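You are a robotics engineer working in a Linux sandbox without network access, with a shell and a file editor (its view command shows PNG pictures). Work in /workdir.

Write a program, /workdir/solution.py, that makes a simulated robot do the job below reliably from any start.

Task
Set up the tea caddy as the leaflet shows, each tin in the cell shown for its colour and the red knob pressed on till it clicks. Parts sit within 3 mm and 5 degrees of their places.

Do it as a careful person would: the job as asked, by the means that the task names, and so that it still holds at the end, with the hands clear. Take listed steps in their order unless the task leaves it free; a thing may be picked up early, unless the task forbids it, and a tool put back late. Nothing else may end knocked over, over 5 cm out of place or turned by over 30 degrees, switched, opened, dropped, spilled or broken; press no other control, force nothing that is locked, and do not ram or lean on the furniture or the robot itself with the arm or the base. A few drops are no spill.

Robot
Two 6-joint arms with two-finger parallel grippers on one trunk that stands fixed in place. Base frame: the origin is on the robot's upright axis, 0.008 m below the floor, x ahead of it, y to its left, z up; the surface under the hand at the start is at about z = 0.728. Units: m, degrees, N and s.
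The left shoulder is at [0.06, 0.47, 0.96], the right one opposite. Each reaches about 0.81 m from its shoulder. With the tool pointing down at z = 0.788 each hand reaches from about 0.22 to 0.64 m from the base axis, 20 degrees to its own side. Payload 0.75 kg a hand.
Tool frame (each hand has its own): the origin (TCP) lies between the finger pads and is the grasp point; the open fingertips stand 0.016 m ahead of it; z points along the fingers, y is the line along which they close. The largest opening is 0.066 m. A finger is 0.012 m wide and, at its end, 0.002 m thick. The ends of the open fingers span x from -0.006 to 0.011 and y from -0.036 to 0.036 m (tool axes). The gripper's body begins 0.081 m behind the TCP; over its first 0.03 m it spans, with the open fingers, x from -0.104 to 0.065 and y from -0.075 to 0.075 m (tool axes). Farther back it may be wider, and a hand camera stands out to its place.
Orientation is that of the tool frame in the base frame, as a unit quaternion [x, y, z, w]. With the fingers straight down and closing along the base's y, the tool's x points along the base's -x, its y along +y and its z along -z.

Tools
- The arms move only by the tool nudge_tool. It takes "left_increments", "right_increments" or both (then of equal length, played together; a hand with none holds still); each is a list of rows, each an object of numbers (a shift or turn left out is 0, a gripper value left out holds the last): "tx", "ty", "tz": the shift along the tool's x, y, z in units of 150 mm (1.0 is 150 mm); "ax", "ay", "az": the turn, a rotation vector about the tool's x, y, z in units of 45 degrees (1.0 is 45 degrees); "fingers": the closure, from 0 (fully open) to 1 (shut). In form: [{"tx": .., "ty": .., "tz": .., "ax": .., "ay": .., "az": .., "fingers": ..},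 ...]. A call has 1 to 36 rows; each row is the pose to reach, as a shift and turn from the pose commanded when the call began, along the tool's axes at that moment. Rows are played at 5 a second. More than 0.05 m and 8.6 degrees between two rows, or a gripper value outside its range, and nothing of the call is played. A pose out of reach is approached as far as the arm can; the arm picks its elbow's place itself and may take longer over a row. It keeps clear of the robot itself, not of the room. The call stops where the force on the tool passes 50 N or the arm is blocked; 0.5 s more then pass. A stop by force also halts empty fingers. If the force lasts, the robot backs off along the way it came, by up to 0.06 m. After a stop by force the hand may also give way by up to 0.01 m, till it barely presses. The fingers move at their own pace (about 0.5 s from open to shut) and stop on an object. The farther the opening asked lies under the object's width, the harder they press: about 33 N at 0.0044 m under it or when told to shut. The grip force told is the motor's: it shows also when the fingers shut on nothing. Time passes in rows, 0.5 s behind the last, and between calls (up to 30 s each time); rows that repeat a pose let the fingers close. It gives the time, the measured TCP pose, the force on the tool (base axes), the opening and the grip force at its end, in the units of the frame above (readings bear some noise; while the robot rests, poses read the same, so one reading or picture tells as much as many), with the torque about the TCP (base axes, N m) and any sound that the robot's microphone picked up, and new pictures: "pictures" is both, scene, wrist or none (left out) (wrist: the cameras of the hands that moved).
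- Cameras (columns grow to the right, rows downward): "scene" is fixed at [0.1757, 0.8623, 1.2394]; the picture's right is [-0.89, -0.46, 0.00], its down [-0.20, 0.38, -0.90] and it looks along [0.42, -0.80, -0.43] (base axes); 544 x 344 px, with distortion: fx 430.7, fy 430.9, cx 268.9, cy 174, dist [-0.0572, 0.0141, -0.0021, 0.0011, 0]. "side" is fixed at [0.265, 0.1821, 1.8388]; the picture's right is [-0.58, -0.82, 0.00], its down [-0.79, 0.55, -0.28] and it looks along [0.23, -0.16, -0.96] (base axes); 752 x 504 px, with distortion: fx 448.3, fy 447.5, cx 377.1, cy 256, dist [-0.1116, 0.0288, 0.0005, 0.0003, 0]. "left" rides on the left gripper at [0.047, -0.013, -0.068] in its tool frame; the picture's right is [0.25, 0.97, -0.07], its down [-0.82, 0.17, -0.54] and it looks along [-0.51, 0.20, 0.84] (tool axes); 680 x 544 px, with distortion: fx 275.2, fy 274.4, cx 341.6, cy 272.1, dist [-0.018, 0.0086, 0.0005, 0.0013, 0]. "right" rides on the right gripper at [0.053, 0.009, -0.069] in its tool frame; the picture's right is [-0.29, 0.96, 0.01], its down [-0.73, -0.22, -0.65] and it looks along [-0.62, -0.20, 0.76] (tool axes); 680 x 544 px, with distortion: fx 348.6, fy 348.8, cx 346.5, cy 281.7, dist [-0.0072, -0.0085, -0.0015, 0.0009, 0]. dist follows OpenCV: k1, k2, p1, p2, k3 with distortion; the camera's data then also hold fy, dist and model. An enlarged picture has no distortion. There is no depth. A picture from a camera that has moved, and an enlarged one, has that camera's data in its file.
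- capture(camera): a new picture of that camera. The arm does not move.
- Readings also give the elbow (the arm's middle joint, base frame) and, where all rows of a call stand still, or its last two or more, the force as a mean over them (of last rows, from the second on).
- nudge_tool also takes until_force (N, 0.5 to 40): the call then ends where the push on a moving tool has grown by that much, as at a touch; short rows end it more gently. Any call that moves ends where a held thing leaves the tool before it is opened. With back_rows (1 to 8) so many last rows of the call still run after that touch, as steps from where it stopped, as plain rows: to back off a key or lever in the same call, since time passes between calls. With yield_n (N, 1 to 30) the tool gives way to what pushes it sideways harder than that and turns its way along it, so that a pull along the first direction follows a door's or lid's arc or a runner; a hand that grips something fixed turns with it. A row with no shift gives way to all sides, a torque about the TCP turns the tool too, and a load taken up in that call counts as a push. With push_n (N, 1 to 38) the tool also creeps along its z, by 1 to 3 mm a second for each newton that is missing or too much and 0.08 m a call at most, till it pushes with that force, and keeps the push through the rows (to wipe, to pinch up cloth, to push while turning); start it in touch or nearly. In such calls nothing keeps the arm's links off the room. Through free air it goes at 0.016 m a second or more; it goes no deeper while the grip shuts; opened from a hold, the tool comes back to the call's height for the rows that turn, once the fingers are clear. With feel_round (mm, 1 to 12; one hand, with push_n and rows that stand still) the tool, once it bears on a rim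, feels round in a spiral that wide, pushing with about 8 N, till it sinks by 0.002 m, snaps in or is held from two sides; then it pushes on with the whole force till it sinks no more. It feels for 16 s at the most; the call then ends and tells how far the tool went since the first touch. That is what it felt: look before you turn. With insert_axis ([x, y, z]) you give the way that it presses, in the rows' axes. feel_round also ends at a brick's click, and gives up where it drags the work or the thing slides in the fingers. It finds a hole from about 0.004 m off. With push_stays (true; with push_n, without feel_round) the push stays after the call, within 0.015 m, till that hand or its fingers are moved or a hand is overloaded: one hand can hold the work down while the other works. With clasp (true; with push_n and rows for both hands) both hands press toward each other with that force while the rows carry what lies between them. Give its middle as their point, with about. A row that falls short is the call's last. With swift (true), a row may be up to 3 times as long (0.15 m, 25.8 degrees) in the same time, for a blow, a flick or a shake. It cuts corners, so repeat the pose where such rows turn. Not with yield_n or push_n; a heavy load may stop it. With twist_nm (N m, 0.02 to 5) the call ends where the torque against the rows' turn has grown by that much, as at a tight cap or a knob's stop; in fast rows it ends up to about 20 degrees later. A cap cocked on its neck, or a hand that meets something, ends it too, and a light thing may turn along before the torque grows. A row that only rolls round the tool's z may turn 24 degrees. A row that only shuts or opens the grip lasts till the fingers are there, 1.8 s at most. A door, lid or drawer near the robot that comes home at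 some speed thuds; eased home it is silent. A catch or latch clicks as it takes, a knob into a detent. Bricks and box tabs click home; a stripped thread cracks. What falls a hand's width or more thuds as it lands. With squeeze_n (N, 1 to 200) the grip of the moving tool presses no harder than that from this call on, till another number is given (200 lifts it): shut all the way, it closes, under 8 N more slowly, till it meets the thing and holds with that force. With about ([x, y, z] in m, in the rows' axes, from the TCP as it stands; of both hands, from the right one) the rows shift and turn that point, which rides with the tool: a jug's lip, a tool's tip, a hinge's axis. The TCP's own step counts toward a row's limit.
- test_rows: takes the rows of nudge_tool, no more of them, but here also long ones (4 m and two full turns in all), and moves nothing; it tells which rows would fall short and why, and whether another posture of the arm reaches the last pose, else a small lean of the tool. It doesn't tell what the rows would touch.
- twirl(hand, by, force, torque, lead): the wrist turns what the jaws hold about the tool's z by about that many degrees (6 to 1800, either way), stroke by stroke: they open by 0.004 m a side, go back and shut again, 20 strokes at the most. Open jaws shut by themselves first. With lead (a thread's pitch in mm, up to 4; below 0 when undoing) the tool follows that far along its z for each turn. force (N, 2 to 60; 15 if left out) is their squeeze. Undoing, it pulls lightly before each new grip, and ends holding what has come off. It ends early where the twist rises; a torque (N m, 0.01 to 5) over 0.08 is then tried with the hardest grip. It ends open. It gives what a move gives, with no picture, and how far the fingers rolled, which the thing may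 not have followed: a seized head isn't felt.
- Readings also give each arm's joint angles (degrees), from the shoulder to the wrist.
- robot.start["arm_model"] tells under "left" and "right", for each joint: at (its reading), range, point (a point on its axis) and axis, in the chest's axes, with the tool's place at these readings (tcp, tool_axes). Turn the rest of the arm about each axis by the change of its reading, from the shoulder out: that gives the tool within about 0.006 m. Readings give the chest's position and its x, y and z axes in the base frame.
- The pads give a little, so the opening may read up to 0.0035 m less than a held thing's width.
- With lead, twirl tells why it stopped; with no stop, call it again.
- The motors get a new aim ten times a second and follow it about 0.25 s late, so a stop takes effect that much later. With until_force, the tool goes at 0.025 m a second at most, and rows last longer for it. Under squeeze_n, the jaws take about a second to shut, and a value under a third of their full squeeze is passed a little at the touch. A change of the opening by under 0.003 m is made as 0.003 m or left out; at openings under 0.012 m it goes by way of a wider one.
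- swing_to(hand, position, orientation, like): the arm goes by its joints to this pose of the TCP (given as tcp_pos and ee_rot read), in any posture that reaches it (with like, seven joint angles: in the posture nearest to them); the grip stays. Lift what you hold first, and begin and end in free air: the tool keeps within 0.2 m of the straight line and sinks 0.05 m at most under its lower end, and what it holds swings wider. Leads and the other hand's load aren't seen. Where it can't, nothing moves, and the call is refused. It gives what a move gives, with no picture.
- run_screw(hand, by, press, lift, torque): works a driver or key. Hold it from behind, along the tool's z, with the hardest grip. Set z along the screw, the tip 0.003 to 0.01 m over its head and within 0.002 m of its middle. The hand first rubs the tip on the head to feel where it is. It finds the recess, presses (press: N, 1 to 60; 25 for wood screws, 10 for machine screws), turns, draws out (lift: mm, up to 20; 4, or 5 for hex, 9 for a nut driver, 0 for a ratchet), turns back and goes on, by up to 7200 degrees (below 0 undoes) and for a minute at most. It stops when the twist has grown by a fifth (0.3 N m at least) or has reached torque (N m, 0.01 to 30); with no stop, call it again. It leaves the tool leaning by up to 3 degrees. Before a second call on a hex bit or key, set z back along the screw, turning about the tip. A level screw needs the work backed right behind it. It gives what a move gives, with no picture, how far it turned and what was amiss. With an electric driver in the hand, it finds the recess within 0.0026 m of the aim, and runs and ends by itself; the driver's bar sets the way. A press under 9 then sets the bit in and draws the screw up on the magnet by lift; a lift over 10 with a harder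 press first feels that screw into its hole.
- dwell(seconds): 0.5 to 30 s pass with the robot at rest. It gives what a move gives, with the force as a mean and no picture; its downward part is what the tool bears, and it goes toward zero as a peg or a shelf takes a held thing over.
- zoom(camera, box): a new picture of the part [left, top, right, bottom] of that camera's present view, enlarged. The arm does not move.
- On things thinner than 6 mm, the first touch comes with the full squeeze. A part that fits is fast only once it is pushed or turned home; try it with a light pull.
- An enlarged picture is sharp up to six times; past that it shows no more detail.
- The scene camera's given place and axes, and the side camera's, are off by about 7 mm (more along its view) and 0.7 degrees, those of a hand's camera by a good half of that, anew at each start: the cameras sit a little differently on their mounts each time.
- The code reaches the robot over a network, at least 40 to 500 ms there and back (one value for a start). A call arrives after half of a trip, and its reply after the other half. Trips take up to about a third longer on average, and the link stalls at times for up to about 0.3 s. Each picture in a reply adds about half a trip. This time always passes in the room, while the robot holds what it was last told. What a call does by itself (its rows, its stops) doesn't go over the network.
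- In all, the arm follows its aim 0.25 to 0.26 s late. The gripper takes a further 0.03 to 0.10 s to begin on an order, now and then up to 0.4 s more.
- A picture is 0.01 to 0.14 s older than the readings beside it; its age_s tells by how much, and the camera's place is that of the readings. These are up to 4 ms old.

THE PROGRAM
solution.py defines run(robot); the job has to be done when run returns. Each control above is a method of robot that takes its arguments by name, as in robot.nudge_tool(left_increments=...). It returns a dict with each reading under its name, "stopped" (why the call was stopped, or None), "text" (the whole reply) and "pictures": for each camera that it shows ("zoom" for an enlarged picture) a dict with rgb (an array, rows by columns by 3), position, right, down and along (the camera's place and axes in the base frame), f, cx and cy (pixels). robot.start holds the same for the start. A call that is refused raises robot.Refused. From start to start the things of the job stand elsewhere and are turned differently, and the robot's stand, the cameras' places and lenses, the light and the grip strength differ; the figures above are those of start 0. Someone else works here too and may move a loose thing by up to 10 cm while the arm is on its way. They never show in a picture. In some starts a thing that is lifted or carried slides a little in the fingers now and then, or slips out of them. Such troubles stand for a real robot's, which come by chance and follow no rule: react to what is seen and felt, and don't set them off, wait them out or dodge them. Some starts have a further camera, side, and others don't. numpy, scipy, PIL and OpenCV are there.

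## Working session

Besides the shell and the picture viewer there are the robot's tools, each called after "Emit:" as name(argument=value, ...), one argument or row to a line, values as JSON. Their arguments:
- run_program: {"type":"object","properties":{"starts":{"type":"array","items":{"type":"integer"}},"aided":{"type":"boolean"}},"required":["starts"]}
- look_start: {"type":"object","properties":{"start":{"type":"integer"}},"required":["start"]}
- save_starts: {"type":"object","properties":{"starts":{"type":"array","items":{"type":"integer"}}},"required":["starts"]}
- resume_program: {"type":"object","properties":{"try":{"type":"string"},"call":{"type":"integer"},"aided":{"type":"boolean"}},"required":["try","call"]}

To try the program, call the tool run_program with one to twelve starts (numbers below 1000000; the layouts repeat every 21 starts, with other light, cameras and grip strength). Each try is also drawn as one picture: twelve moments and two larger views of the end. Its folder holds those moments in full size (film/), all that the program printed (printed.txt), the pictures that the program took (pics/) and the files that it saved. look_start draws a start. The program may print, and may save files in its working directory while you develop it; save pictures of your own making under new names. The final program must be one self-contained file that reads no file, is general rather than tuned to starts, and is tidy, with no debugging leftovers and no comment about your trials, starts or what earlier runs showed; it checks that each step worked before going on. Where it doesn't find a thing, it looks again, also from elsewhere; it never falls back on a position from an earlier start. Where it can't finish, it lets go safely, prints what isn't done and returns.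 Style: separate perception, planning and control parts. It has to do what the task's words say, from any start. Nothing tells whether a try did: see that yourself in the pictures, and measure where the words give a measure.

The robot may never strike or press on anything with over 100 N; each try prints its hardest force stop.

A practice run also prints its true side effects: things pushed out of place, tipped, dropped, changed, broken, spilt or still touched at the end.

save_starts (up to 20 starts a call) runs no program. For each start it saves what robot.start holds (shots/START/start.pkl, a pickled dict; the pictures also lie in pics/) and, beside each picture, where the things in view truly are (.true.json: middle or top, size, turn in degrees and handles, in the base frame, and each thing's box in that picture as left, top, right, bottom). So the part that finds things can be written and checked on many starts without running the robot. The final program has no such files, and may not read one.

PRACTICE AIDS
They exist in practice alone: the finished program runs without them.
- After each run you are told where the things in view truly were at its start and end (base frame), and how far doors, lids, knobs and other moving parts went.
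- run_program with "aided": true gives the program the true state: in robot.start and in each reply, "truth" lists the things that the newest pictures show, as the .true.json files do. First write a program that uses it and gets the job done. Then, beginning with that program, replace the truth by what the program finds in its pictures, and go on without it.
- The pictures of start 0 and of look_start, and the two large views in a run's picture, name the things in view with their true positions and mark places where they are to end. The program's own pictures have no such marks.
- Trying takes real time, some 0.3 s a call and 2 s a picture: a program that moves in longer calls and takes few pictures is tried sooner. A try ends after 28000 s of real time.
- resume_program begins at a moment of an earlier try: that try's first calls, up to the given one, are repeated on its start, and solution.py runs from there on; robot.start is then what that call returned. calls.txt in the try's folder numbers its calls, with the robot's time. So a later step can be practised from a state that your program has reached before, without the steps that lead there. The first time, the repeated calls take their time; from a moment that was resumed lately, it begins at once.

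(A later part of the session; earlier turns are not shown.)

Emit:
run_program(
  starts=[210,211,213,215,216,219,222,224,227,229],
)

```text
start 210: the program ran to its end; ended at 1288 s after 797 calls; force stops 0; side effects: none; picture: runs/036_start210/film.png
truly, at the start (base frame, m): tea caddy middle [0.593, -0.031, 0.812], turned -86.0 degrees; short divider middle [0.392, 0.352, 0.76], turned -93.0 degrees; short divider middle [0.435, 0.35, 0.76], turned -93.0 degrees; short divider middle [0.477, 0.348, 0.76], turned -93.0 degrees; long divider middle [0.52, 0.346, 0.76], turned -93.0 degrees; tea menu card middle [0.562, 0.344, 0.798], turned -93.0 degrees; assam tea tin middle [0.436, -0.408, 0.774], turned -80.0 degrees; green tea tin middle [0.694, -0.243, 0.774], turned -101.0 degrees; chamomile tea tin middle [0.569, -0.23, 0.774], turned -109.0 degrees; mint tea tin middle [0.544, -0.38, 0.774], turned -92.0 degrees; rooibos tea tin middle [0.514, -0.31, 0.774], turned -72.0 degrees; berry tea tin middle [0.353, -0.251, 0.774], turned -64.0 degrees; jasmine tea tin middle [0.63, -0.431, 0.774], turned -91.0 degrees; chai tea tin middle [0.68, -0.339, 0.774], turned -92.0 degrees; caddy handle middle [0.407, 0.02, 0.754], turned 167.0 degrees; handle knob middle [0.484, -0.215, 0.739], turned -127.0 degrees
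truly, at the end (base frame, m): tea caddy middle [0.284, 0.041, 0.812], turned -90.0 degrees; short divider middle [0.277, -0.028, 0.76], turned 0.0 degrees; short divider middle [0.277, 0.041, 0.76], turned 0.0 degrees; short divider middle [0.277, 0.11, 0.76], turned 180.0 degrees; long divider middle [0.278, 0.041, 0.76], turned 90.0 degrees; tea menu card middle [0.358, 0.04, 0.821], turned -90.0 degrees; assam tea tin middle [0.243, 0.145, 0.782], turned 145.0 degrees; green tea tin middle [0.242, 0.077, 0.782], turned -116.0 degrees; chamomile tea tin middle [0.243, 0.006, 0.782], turned -79.0 degrees; mint tea tin middle [0.243, -0.062, 0.782], turned -153.0 degrees; rooibos tea tin middle [0.312, 0.144, 0.782], turned -13.0 degrees; berry tea tin middle [0.311, 0.076, 0.782], turned 115.0 degrees; jasmine tea tin middle [0.313, 0.006, 0.782], turned -61.0 degrees; chai tea tin middle [0.311, -0.063, 0.782], turned 133.0 degrees; caddy handle middle [0.277, 0.037, 0.871], turned 180.0 degrees; handle knob middle [0.277, 0.21, 0.871], turned 0.0 degrees
Trouble: the yellow tin isn't where it was expected.
The caddy is set up, and the knob has clicked.

start 211: the program ran to its end; ended at 1132 s after 811 calls; force stops 0; side effects: none; picture: runs/036_start211/film.png
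truly, at the start (base frame, m): tea caddy middle [0.593, 0.037, 0.805], turned -91.0 degrees; short divider middle [0.523, 0.42, 0.754], turned -117.0 degrees; short divider middle [0.561, 0.4, 0.754], turned -117.0 degrees; short divider middle [0.599, 0.381, 0.754], turned -117.0 degrees; long divider middle [0.637, 0.362, 0.754], turned -117.0 degrees; tea menu card middle [0.674, 0.342, 0.791], turned -117.0 degrees; assam tea tin middle [0.357, -0.154, 0.767], turned -141.0 degrees; green tea tin middle [0.743, -0.331, 0.767], turned -86.0 degrees; chamomile tea tin middle [0.618, -0.352, 0.767], turned -73.0 degrees; mint tea tin middle [0.415, -0.393, 0.767], turned -149.0 degrees; rooibos tea tin middle [0.672, -0.25, 0.767], turned -117.0 degrees; berry tea tin middle [0.578, -0.204, 0.767], turned -79.0 degrees; jasmine tea tin middle [0.587, -0.277, 0.767], turned -167.0 degrees; chai tea tin middle [0.717, -0.165, 0.767], turned -96.0 degrees; caddy handle middle [0.435, 0.049, 0.747], turned 11.0 degrees; handle knob middle [0.492, -0.157, 0.733], turned -127.0 degrees
truly, at the end (base frame, m): tea caddy middle [0.288, 0.018, 0.805], turned -90.0 degrees; short divider middle [0.282, -0.051, 0.754], turned 0.0 degrees; short divider middle [0.282, 0.018, 0.754], turned 180.0 degrees; short divider middle [0.283, 0.087, 0.754], turned -1.0 degrees; long divider middle [0.282, 0.018, 0.754], turned 89.0 degrees; tea menu card middle [0.363, 0.017, 0.815], turned -90.0 degrees; assam tea tin middle [0.248, 0.122, 0.775], turned -156.0 degrees; green tea tin middle [0.249, 0.053, 0.775], turned -26.0 degrees; chamomile tea tin middle [0.246, -0.015, 0.775], turned -43.0 degrees; mint tea tin middle [0.248, -0.087, 0.775], turned 150.0 degrees; rooibos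 tea tin middle [0.317, 0.122, 0.775], turned -86.0 degrees; berry tea tin middle [0.317, 0.053, 0.775], turned -112.0 degrees; jasmine tea tin middle [0.316, -0.016, 0.775], turned -153.0 degrees; chai tea tin middle [0.316, -0.086, 0.775], turned 39.0 degrees; caddy handle middle [0.281, 0.014, 0.864], turned 0.0 degrees; handle knob middle [0.283, 0.187, 0.864], turned 0.0 degrees
The caddy is set up, and the knob has clicked.

start 213: the program ran to its end; ended at 287 s after 135 calls; force stops 0; side effects: none; picture: runs/036_start213/film.png
truly, at the start (base frame, m): tea caddy middle [0.598, 0.059, 0.79], turned -105.0 degrees; short divider middle [0.495, 0.379, 0.745], turned -82.0 degrees; short divider middle [0.533, 0.378, 0.745], turned -82.0 degrees; short divider middle [0.568, 0.4, 0.745], turned -82.0 degrees; long divider middle [0.607, 0.388, 0.745], turned -82.0 degrees; tea menu card middle [0.644, 0.393, 0.778], turned -82.0 degrees; assam tea tin middle [0.612, -0.118, 0.757], turned -117.0 degrees; green tea tin middle [0.391, -0.284, 0.757], turned -118.0 degrees; chamomile tea tin middle [0.484, -0.338, 0.757], turned -111.0 degrees; mint tea tin middle [0.523, -0.252, 0.757], turned -150.0 degrees; rooibos tea tin middle [0.471, -0.094, 0.757], turned -99.0 degrees; berry tea tin middle [0.613, -0.269, 0.757], turned -126.0 degrees; jasmine tea tin middle [0.637, -0.378, 0.757], turned -136.0 degrees; chai tea tin middle [0.344, -0.161, 0.757], turned -119.0 degrees; caddy handle middle [0.463, 0.111, 0.739], turned -7.0 degrees; handle knob middle [0.434, -0.161, 0.727], turned -106.0 degrees
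truly, at the end (base frame, m): tea caddy middle [0.3, 0.024, 0.79], turned -89.0 degrees; short divider middle [0.393, 0.299, 0.719], turned -39.0 degrees; short divider middle [0.532, 0.378, 0.745], turned -82.0 degrees; short divider middle [0.567, 0.4, 0.745], turned -82.0 degrees; long divider middle [0.606, 0.388, 0.745], turned -82.0 degrees; tea menu card middle [0.643, 0.393, 0.778], turned -82.0 degrees; assam tea tin middle [0.612, -0.118, 0.757], turned -117.0 degrees; green tea tin middle [0.391, -0.284, 0.757], turned -118.0 degrees; chamomile tea tin middle [0.484, -0.338, 0.757], turned -111.0 degrees; mint tea tin middle [0.523, -0.252, 0.757], turned -150.0 degrees; rooibos tea tin middle [0.471, -0.094, 0.757], turned -99.0 degrees; berry tea tin middle [0.613, -0.269, 0.757], turned -126.0 degrees; jasmine tea tin middle [0.637, -0.378, 0.757], turned -136.0 degrees; chai tea tin middle [0.445, -0.459, 0.757], turned -164.0 degrees; caddy handle middle [0.463, 0.111, 0.739], turned -7.0 degrees; handle knob middle [0.434, -0.161, 0.727], turned -106.0 degrees
Trouble: the left hand can't reach its place.
Trouble: the hands can't pass the short divider.
Trouble: the hands can't pass the short divider.
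Trouble: the hands can't pass the short divider.
Trouble: the hands can't pass the short divider.
Trouble: the hands can't pass the short divider.
Trouble: the hands can't pass the short divider.
Trouble: the hands can't pass the short divider.
Trouble: the hands can't pass the short divider.
Trouble: the hands can't pass the short divider.
Stopped because the hands can't pass the short divider. Not done: slot in the short divider, slot in the short divider, slot in the short divider, slot in the long divider, slot in the card, put the rack back, stand the orange tin in its cell, stand the purple tin in its cell, stand the white tin in its cell, stand the black tin in its cell, stand the red tin in its cell, stand the green tin in its cell, stand the yellow tin in its cell, stand the teal tin in its cell, centre the tins, thread the rod, press on the knob, check the tins, take the hands away.

start 215: the program ran to its end; ended at 1445 s after 948 calls; force stops 0; side effects: none; picture: runs/036_start215/film.png
truly, at the start (base frame, m): tea caddy middle [0.595, 0.037, 0.805], turned -85.0 degrees; short divider middle [0.476, 0.41, 0.756], turned -97.0 degrees; short divider middle [0.516, 0.405, 0.756], turned -97.0 degrees; short divider middle [0.556, 0.395, 0.756], turned -96.0 degrees; long divider middle [0.595, 0.392, 0.756], turned -98.0 degrees; tea menu card middle [0.636, 0.391, 0.792], turned -97.0 degrees; assam tea tin middle [0.576, -0.336, 0.768], turned -106.0 degrees; green tea tin middle [0.69, -0.16, 0.768], turned -83.0 degrees; chamomile tea tin middle [0.703, -0.346, 0.768], turned -98.0 degrees; mint tea tin middle [0.605, -0.151, 0.768], turned -124.0 degrees; rooibos tea tin middle [0.52, -0.19, 0.768], turned -90.0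 degrees; berry tea tin middle [0.47, -0.251, 0.768], turned -32.0 degrees; jasmine tea tin middle [0.385, -0.266, 0.768], turned -161.0 degrees; chai tea tin middle [0.542, -0.263, 0.768], turned -109.0 degrees; caddy handle middle [0.432, 0.097, 0.75], turned -2.0 degrees; handle knob middle [0.397, -0.116, 0.736], turned -109.0 degrees
truly, at the end (base frame, m): tea caddy middle [0.286, 0.021, 0.805], turned -90.0 degrees; short divider middle [0.281, -0.044, 0.756], turned -180.0 degrees; short divider middle [0.281, 0.021, 0.756], turned 0.0 degrees; short divider middle [0.28, 0.087, 0.756], turned 0.0 degrees; long divider middle [0.28, 0.022, 0.756], turned -90.0 degrees; tea menu card middle [0.356, 0.021, 0.814], turned -90.0 degrees; assam tea tin middle [0.249, 0.119, 0.777], turned 34.0 degrees; green tea tin middle [0.249, 0.053, 0.777], turned -38.0 degrees; chamomile tea tin middle [0.249, -0.01, 0.777], turned -158.0 degrees; mint tea tin middle [0.249, -0.075, 0.777], turned 146.0 degrees; rooibos tea tin middle [0.313, 0.12, 0.777], turned -58.0 degrees; berry tea tin middle [0.313, 0.055, 0.777], turned -32.0 degrees; jasmine tea tin middle [0.315, -0.01, 0.777], turned -161.0 degrees; chai tea tin middle [0.313, -0.077, 0.777], turned 131.0 degrees; caddy handle middle [0.28, 0.018, 0.86], turned -180.0 degrees; handle knob middle [0.28, 0.181, 0.86], turned 0.0 degrees
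Trouble: the card isn't where it was expected.
Trouble: the black tin isn't where it was expected.
Trouble: stopped in row 6 (right hand): the held thing left the tool; the commanded pose is now the measured one.
The caddy is set up, and the knob has clicked.

start 216: the program ran to its end; ended at 1123 s after 791 calls; force stops 0; side effects: none; picture: runs/036_start216/film.png
truly, at the start (base frame, m): tea caddy middle [0.565, -0.02, 0.805], turned -99.0 degrees; short divider middle [0.404, 0.379, 0.759], turned -117.0 degrees; short divider middle [0.439, 0.362, 0.759], turned -117.0 degrees; short divider middle [0.473, 0.344, 0.759], turned -117.0 degrees; long divider middle [0.508, 0.327, 0.759], turned -117.0 degrees; tea menu card middle [0.542, 0.31, 0.793], turned -117.0 degrees; assam tea tin middle [0.347, -0.175, 0.771], turned -133.0 degrees; green tea tin middle [0.63, -0.3, 0.771], turned -49.0 degrees; chamomile tea tin middle [0.712, -0.195, 0.771], turned -31.0 degrees; mint tea tin middle [0.525, -0.331, 0.771], turned -112.0 degrees; rooibos tea tin middle [0.649, -0.236, 0.771], turned -80.0 degrees; berry tea tin middle [0.613, -0.376, 0.771], turned -86.0 degrees; jasmine tea tin middle [0.454, -0.314, 0.771], turned -98.0 degrees; chai tea tin middle [0.724, -0.335, 0.771], turned -79.0 degrees; caddy handle middle [0.432, 0.038, 0.753], turned -7.0 degrees; handle knob middle [0.398, -0.194, 0.74], turned -94.0 degrees
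truly, at the end (base frame, m): tea caddy middle [0.286, 0.021, 0.805], turned -90.0 degrees; short divider middle [0.28, -0.042, 0.759], turned -180.0 degrees; short divider middle [0.28, 0.021, 0.759], turned -180.0 degrees; short divider middle [0.28, 0.084, 0.759], turned -180.0 degrees; long divider middle [0.28, 0.021, 0.759], turned 90.0 degrees; tea menu card middle [0.353, 0.022, 0.814], turned -90.0 degrees; assam tea tin middle [0.248, 0.114, 0.778], turned 62.0 degrees; green tea tin middle [0.248, 0.053, 0.778], turned -19.0 degrees; chamomile tea tin middle [0.249, -0.011, 0.778], turned 103.0 degrees; mint tea tin middle [0.249, -0.072, 0.778], turned -172.0 degrees; rooibos tea tin middle [0.31, 0.116, 0.778], turned -96.0 degrees; berry tea tin middle [0.311, 0.051, 0.778], turned -72.0 degrees; jasmine tea tin middle [0.312, -0.011, 0.778], turned -83.0 degrees; chai tea tin middle [0.312, -0.073, 0.778], turned -139.0 degrees; caddy handle middle [0.279, 0.017, 0.859], turned -180.0 degrees; handle knob middle [0.278, 0.174, 0.859], turned 0.0 degrees
The caddy is set up, and the knob has clicked.

start 219: the program ran to its end; ended at 1342 s after 793 calls; force stops 0; side effects: none; picture: runs/036_start219/film.png
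truly, at the start (base frame, m): tea caddy middle [0.579, -0.058, 0.797], turned -88.0 degrees; short divider middle [0.513, 0.28, 0.746], turned -74.0 degrees; short divider middle [0.554, 0.291, 0.746], turned -74.0 degrees; short divider middle [0.594, 0.303, 0.746], turned -74.0 degrees; long divider middle [0.634, 0.315, 0.746], turned -74.0 degrees; tea menu card middle [0.675, 0.326, 0.783], turned -74.0 degrees; assam tea tin middle [0.403, -0.461, 0.759], turned -131.0 degrees; green tea tin middle [0.663, -0.379, 0.759], turned -148.0 degrees; chamomile tea tin middle [0.36, -0.304, 0.759], turned -60.0 degrees; mint tea tin middle [0.569, -0.262, 0.759], turned -103.0 degrees; rooibos tea tin middle [0.444, -0.201, 0.759], turned -94.0 degrees; berry tea tin middle [0.487, -0.465, 0.759], turned -81.0 degrees; jasmine tea tin middle [0.72, -0.225, 0.759], turned -110.0 degrees; chai tea tin middle [0.52, -0.361, 0.759], turned -109.0 degrees; caddy handle middle [0.418, 0.016, 0.739], turned -169.0 degrees; handle knob middle [0.434, -0.285, 0.725], turned -94.0 degrees
truly, at the end (base frame, m): tea caddy middle [0.276, 0.017, 0.797], turned -91.0 degrees; short divider middle [0.269, -0.052, 0.746], turned 179.0 degrees; short divider middle [0.27, 0.017, 0.746], turned -1.0 degrees; short divider middle [0.271, 0.085, 0.746], turned 179.0 degrees; long divider middle [0.27, 0.016, 0.746], turned -91.0 degrees; tea menu card middle [0.35, 0.015, 0.806], turned -91.0 degrees; assam tea tin middle [0.238, 0.119, 0.767], turned 65.0 degrees; green tea tin middle [0.237, 0.051, 0.767], turned -133.0 degrees; chamomile tea tin middle [0.236, -0.017, 0.767], turned -45.0 degrees; mint tea tin middle [0.235, -0.086, 0.767], turned -163.0 degrees; rooibos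 tea tin middle [0.304, 0.119, 0.767], turned 56.0 degrees; berry tea tin middle [0.304, 0.051, 0.767], turned -51.0 degrees; jasmine tea tin middle [0.305, -0.018, 0.767], turned -108.0 degrees; chai tea tin middle [0.302, -0.086, 0.767], turned 147.0 degrees; caddy handle middle [0.269, 0.013, 0.855], turned 179.0 degrees; handle knob middle [0.272, 0.184, 0.855], turned 179.0 degrees
Trouble: something is in the left hand's way.
The caddy is set up, and the knob has clicked.

start 222: the program ran to its end; ended at 1758 s after 1047 calls; force stops 0; side effects: none; picture: runs/036_start222/film.png
truly, at the start (base frame, m): tea caddy middle [0.597, -0.041, 0.808], turned -93.0 degrees; short divider middle [0.448, 0.277, 0.756], turned -79.0 degrees; short divider middle [0.49, 0.285, 0.756], turned -79.0 degrees; short divider middle [0.532, 0.293, 0.756], turned -79.0 degrees; long divider middle [0.574, 0.3, 0.756], turned -79.0 degrees; tea menu card middle [0.616, 0.308, 0.794], turned -79.0 degrees; assam tea tin middle [0.501, -0.354, 0.77], turned -121.0 degrees; green tea tin middle [0.492, -0.47, 0.77], turned -83.0 degrees; chamomile tea tin middle [0.487, -0.268, 0.77], turned -84.0 degrees; mint tea tin middle [0.698, -0.383, 0.77], turned -106.0 degrees; rooibos tea tin middle [0.299, -0.291, 0.77], turned -77.0 degrees; berry tea tin middle [0.627, -0.272, 0.77], turned -113.0 degrees; jasmine tea tin middle [0.408, -0.341, 0.77], turned -135.0 degrees; chai tea tin middle [0.738, -0.315, 0.77], turned -96.0 degrees; caddy handle middle [0.418, 0.001, 0.75], turned 171.0 degrees; handle knob middle [0.428, -0.228, 0.736], turned -87.0 degrees
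truly, at the end (base frame, m): tea caddy middle [0.284, 0.018, 0.808], turned -91.0 degrees; short divider middle [0.277, -0.052, 0.756], turned 179.0 degrees; short divider middle [0.278, 0.018, 0.756], turned -1.0 degrees; short divider middle [0.279, 0.087, 0.756], turned -1.0 degrees; long divider middle [0.278, 0.018, 0.756], turned 90.0 degrees; tea menu card middle [0.359, 0.016, 0.818], turned -91.0 degrees; assam tea tin middle [0.245, 0.123, 0.778], turned -61.0 degrees; green tea tin middle [0.244, 0.053, 0.778], turned -21.0 degrees; chamomile tea tin middle [0.244, -0.016, 0.778], turned -69.0 degrees; mint tea tin middle [0.243, -0.085, 0.778], turned 161.0 degrees; rooibos tea tin middle [0.314, 0.122, 0.778], turned 117.0 degrees; berry tea tin middle [0.313, 0.052, 0.778], turned -98.0 degrees; jasmine tea tin middle [0.313, -0.016, 0.778], turned -119.0 degrees; chai tea tin middle [0.312, -0.087, 0.778], turned 39.0 degrees; caddy handle middle [0.277, 0.014, 0.868], turned 179.0 degrees; handle knob middle [0.279, 0.188, 0.868], turned -1.0 degrees
Trouble: the long divider doesn't go in.
Trouble: stopped in row 7 (right hand): the held thing left the tool; the commanded pose is now the measured one.
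The caddy is set up, and the knob has clicked.

start 224: the program ran to its end; ended at 1413 s after 931 calls; force stops 0; side effects: none; picture: runs/036_start224/film.png
truly, at the start (base frame, m): tea caddy middle [0.588, -0.034, 0.805], turned -101.0 degrees; short divider middle [0.4, 0.203, 0.759], turned -64.0 degrees; short divider middle [0.432, 0.226, 0.759], turned -64.0 degrees; short divider middle [0.466, 0.243, 0.759], turned -64.0 degrees; long divider middle [0.501, 0.26, 0.759], turned -64.0 degrees; tea menu card middle [0.535, 0.276, 0.793], turned -64.0 degrees; assam tea tin middle [0.385, -0.289, 0.771], turned -103.0 degrees; green tea tin middle [0.627, -0.341, 0.771], turned -106.0 degrees; chamomile tea tin middle [0.354, -0.346, 0.771], turned -105.0 degrees; mint tea tin middle [0.621, -0.273, 0.771], turned -126.0 degrees; rooibos tea tin middle [0.648, -0.453, 0.771], turned -114.0 degrees; berry tea tin middle [0.499, -0.358, 0.771], turned -79.0 degrees; jasmine tea tin middle [0.53, -0.294, 0.771], turned -102.0 degrees; chai tea tin middle [0.56, -0.453, 0.771], turned -107.0 degrees; caddy handle middle [0.412, -0.065, 0.753], turned 172.0 degrees; handle knob middle [0.528, -0.212, 0.74], turned -84.0 degrees
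truly, at the end (base frame, m): tea caddy middle [0.281, 0.021, 0.805], turned -90.0 degrees; short divider middle [0.276, -0.041, 0.759], turned -180.0 degrees; short divider middle [0.276, 0.021, 0.759], turned 0.0 degrees; short divider middle [0.276, 0.084, 0.759], turned 0.0 degrees; long divider middle [0.275, 0.021, 0.759], turned -90.0 degrees; tea menu card middle [0.351, 0.02, 0.814], turned -90.0 degrees; assam tea tin middle [0.244, 0.114, 0.778], turned 92.0 degrees; green tea tin middle [0.245, 0.052, 0.778], turned -101.0 degrees; chamomile tea tin middle [0.246, -0.011, 0.778], turned -90.0 degrees; mint tea tin middle [0.245, -0.073, 0.778], turned 175.0 degrees; rooibos tea tin middle [0.305, 0.114, 0.778], turned -70.0 degrees; berry tea tin middle [0.307, 0.052, 0.778], turned -93.0 degrees; jasmine tea tin middle [0.305, -0.01, 0.778], turned -157.0 degrees; chai tea tin middle [0.308, -0.072, 0.778], turned 166.0 degrees; caddy handle middle [0.275, 0.018, 0.859], turned -180.0 degrees; handle knob middle [0.275, 0.174, 0.859], turned 0.0 degrees
Trouble: stopped in row 8 (right hand): the held thing left the tool; the commanded pose is now the measured one.
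Trouble: stopped in row 1 (right hand): the held thing left the tool; the commanded pose is now the measured one.
Trouble: the white tin lies another way round.
Trouble: the white tin isn't where it was expected.
Trouble: stopped in row 7 (right hand): the held thing left the tool; the commanded pose is now the measured one.
The caddy is set up, and the knob has clicked.

start 227: the program ran to its end; ended at 1526 s after 848 calls; force stops 0; side effects: none; picture: runs/036_start227/film.png
truly, at the start (base frame, m): tea caddy middle [0.582, -0.119, 0.805], turned -118.0 degrees; short divider middle [0.436, 0.274, 0.757], turned -94.0 degrees; short divider middle [0.476, 0.27, 0.757], turned -94.0 degrees; short divider middle [0.515, 0.267, 0.757], turned -94.0 degrees; long divider middle [0.554, 0.264, 0.757], turned -94.0 degrees; tea menu card middle [0.594, 0.261, 0.792], turned -94.0 degrees; assam tea tin middle [0.595, -0.309, 0.77], turned -99.0 degrees; green tea tin middle [0.712, -0.264, 0.77], turned -77.0 degrees; chamomile tea tin middle [0.615, -0.503, 0.77], turned -54.0 degrees; mint tea tin middle [0.337, -0.354, 0.77], turned -122.0 degrees; rooibos tea tin middle [0.374, -0.521, 0.77], turned -76.0 degrees; berry tea tin middle [0.481, -0.386, 0.77], turned -64.0 degrees; jasmine tea tin middle [0.671, -0.424, 0.77], turned -81.0 degrees; chai tea tin middle [0.565, -0.394, 0.77], turned -105.0 degrees; caddy handle middle [0.422, 0.0, 0.745], turned 153.0 degrees; handle knob middle [0.306, -0.219, 0.738], turned -117.0 degrees
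truly, at the end (base frame, m): tea caddy middle [0.29, 0.039, 0.805], turned -90.0 degrees; short divider middle [0.285, -0.025, 0.757], turned 0.0 degrees; short divider middle [0.285, 0.039, 0.757], turned 0.0 degrees; short divider middle [0.285, 0.103, 0.757], turned 0.0 degrees; long divider middle [0.285, 0.039, 0.757], turned 90.0 degrees; tea menu card middle [0.359, 0.039, 0.814], turned -90.0 degrees; assam tea tin middle [0.253, 0.135, 0.778], turned -159.0 degrees; green tea tin middle [0.253, 0.072, 0.778], turned -18.0 degrees; chamomile tea tin middle [0.253, 0.007, 0.778], turned -9.0 degrees; mint tea tin middle [0.253, -0.059, 0.778], turned 164.0 degrees; rooibos tea tin middle [0.316, 0.134, 0.778], turned 163.0 degrees; berry tea tin middle [0.318, 0.071, 0.778], turned 131.0 degrees; jasmine tea tin middle [0.316, 0.006, 0.778], turned -52.0 degrees; chai tea tin middle [0.316, -0.056, 0.778], turned 149.0 degrees; caddy handle middle [0.284, 0.036, 0.86], turned 180.0 degrees; handle knob middle [0.284, 0.196, 0.86], turned 180.0 degrees
The caddy is set up, and the knob has clicked.

start 229: the program ran to its end; ended at 1552 s after 840 calls; force stops 0; side effects: none; picture: runs/036_start229/film.png
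truly, at the start (base frame, m): tea caddy middle [0.572, -0.029, 0.796], turned -95.0 degrees; short divider middle [0.417, 0.301, 0.75], turned -114.0 degrees; short divider middle [0.455, 0.298, 0.75], turned -114.0 degrees; short divider middle [0.49, 0.282, 0.75], turned -114.0 degrees; long divider middle [0.524, 0.267, 0.75], turned -114.0 degrees; tea menu card middle [0.558, 0.252, 0.783], turned -114.0 degrees; assam tea tin middle [0.744, -0.302, 0.762], turned -92.0 degrees; green tea tin middle [0.571, -0.458, 0.762], turned -139.0 degrees; chamomile tea tin middle [0.643, -0.437, 0.762], turned -32.0 degrees; mint tea tin middle [0.398, -0.338, 0.762], turned -95.0 degrees; rooibos tea tin middle [0.687, -0.161, 0.762], turned -73.0 degrees; berry tea tin middle [0.62, -0.247, 0.762], turned -38.0 degrees; jasmine tea tin middle [0.296, -0.3, 0.762], turned -113.0 degrees; chai tea tin middle [0.532, -0.336, 0.762], turned -114.0 degrees; caddy handle middle [0.415, -0.02, 0.744], turned -172.0 degrees; handle knob middle [0.466, -0.291, 0.732], turned -81.0 degrees
truly, at the end (base frame, m): tea caddy middle [0.28, 0.028, 0.796], turned -89.0 degrees; short divider middle [0.275, -0.033, 0.75], turned -179.0 degrees; short divider middle [0.274, 0.028, 0.75], turned 1.0 degrees; short divider middle [0.273, 0.09, 0.75], turned 1.0 degrees; long divider middle [0.274, 0.028, 0.75], turned -89.0 degrees; tea menu card middle [0.347, 0.029, 0.804], turned -89.0 degrees; assam tea tin middle [0.243, 0.12, 0.769], turned -17.0 degrees; green tea tin middle [0.243, 0.058, 0.769], turned -94.0 degrees; chamomile tea tin middle [0.244, -0.002, 0.769], turned 11.0 degrees; mint tea tin middle [0.246, -0.064, 0.769], turned -155.0 degrees; rooibos tea tin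 middle [0.303, 0.12, 0.769], turned -58.0 degrees; berry tea tin middle [0.304, 0.058, 0.769], turned -23.0 degrees; jasmine tea tin middle [0.307, -0.002, 0.769], turned 51.0 degrees; chai tea tin middle [0.307, -0.062, 0.769], turned 141.0 degrees; caddy handle middle [0.273, 0.025, 0.848], turned -179.0 degrees; handle knob middle [0.271, 0.177, 0.848], turned 1.0 degrees
Trouble: a pose was out of reach.
The caddy is set up, and the knob has clicked.
```

```bash
cd /workdir && cp -r src bak/11 && cp solution.py bak/solution_036.py && wc -l src/*.py && ls; ls runs 2>/dev/null | tail -15
```

```text
   114 src/a_geometry.py
   174 src/b_shapes.py
    72 src/c_parts.py
   104 src/d_kinematics.py
    90 src/d_world.py
   244 src/e_vision.py
   339 src/f_finding.py
    97 src/g_calibration.py
   116 src/g_tracking.py
   530 src/h_planning.py
   207 src/i_control.py
   287 src/j_skills.py
   492 src/k_job.py
  2866 total
__pycache__
bak
build.py
dev
mont.py
pics
runs
shots
solution.py
src
start0
surveys
v
035_start158
035_start160
035_start162
035_start163
035_start165
036_start210
036_start211
036_start213
036_start215
036_start216
036_start219
036_start222
036_start224
036_start227
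036_start229
```

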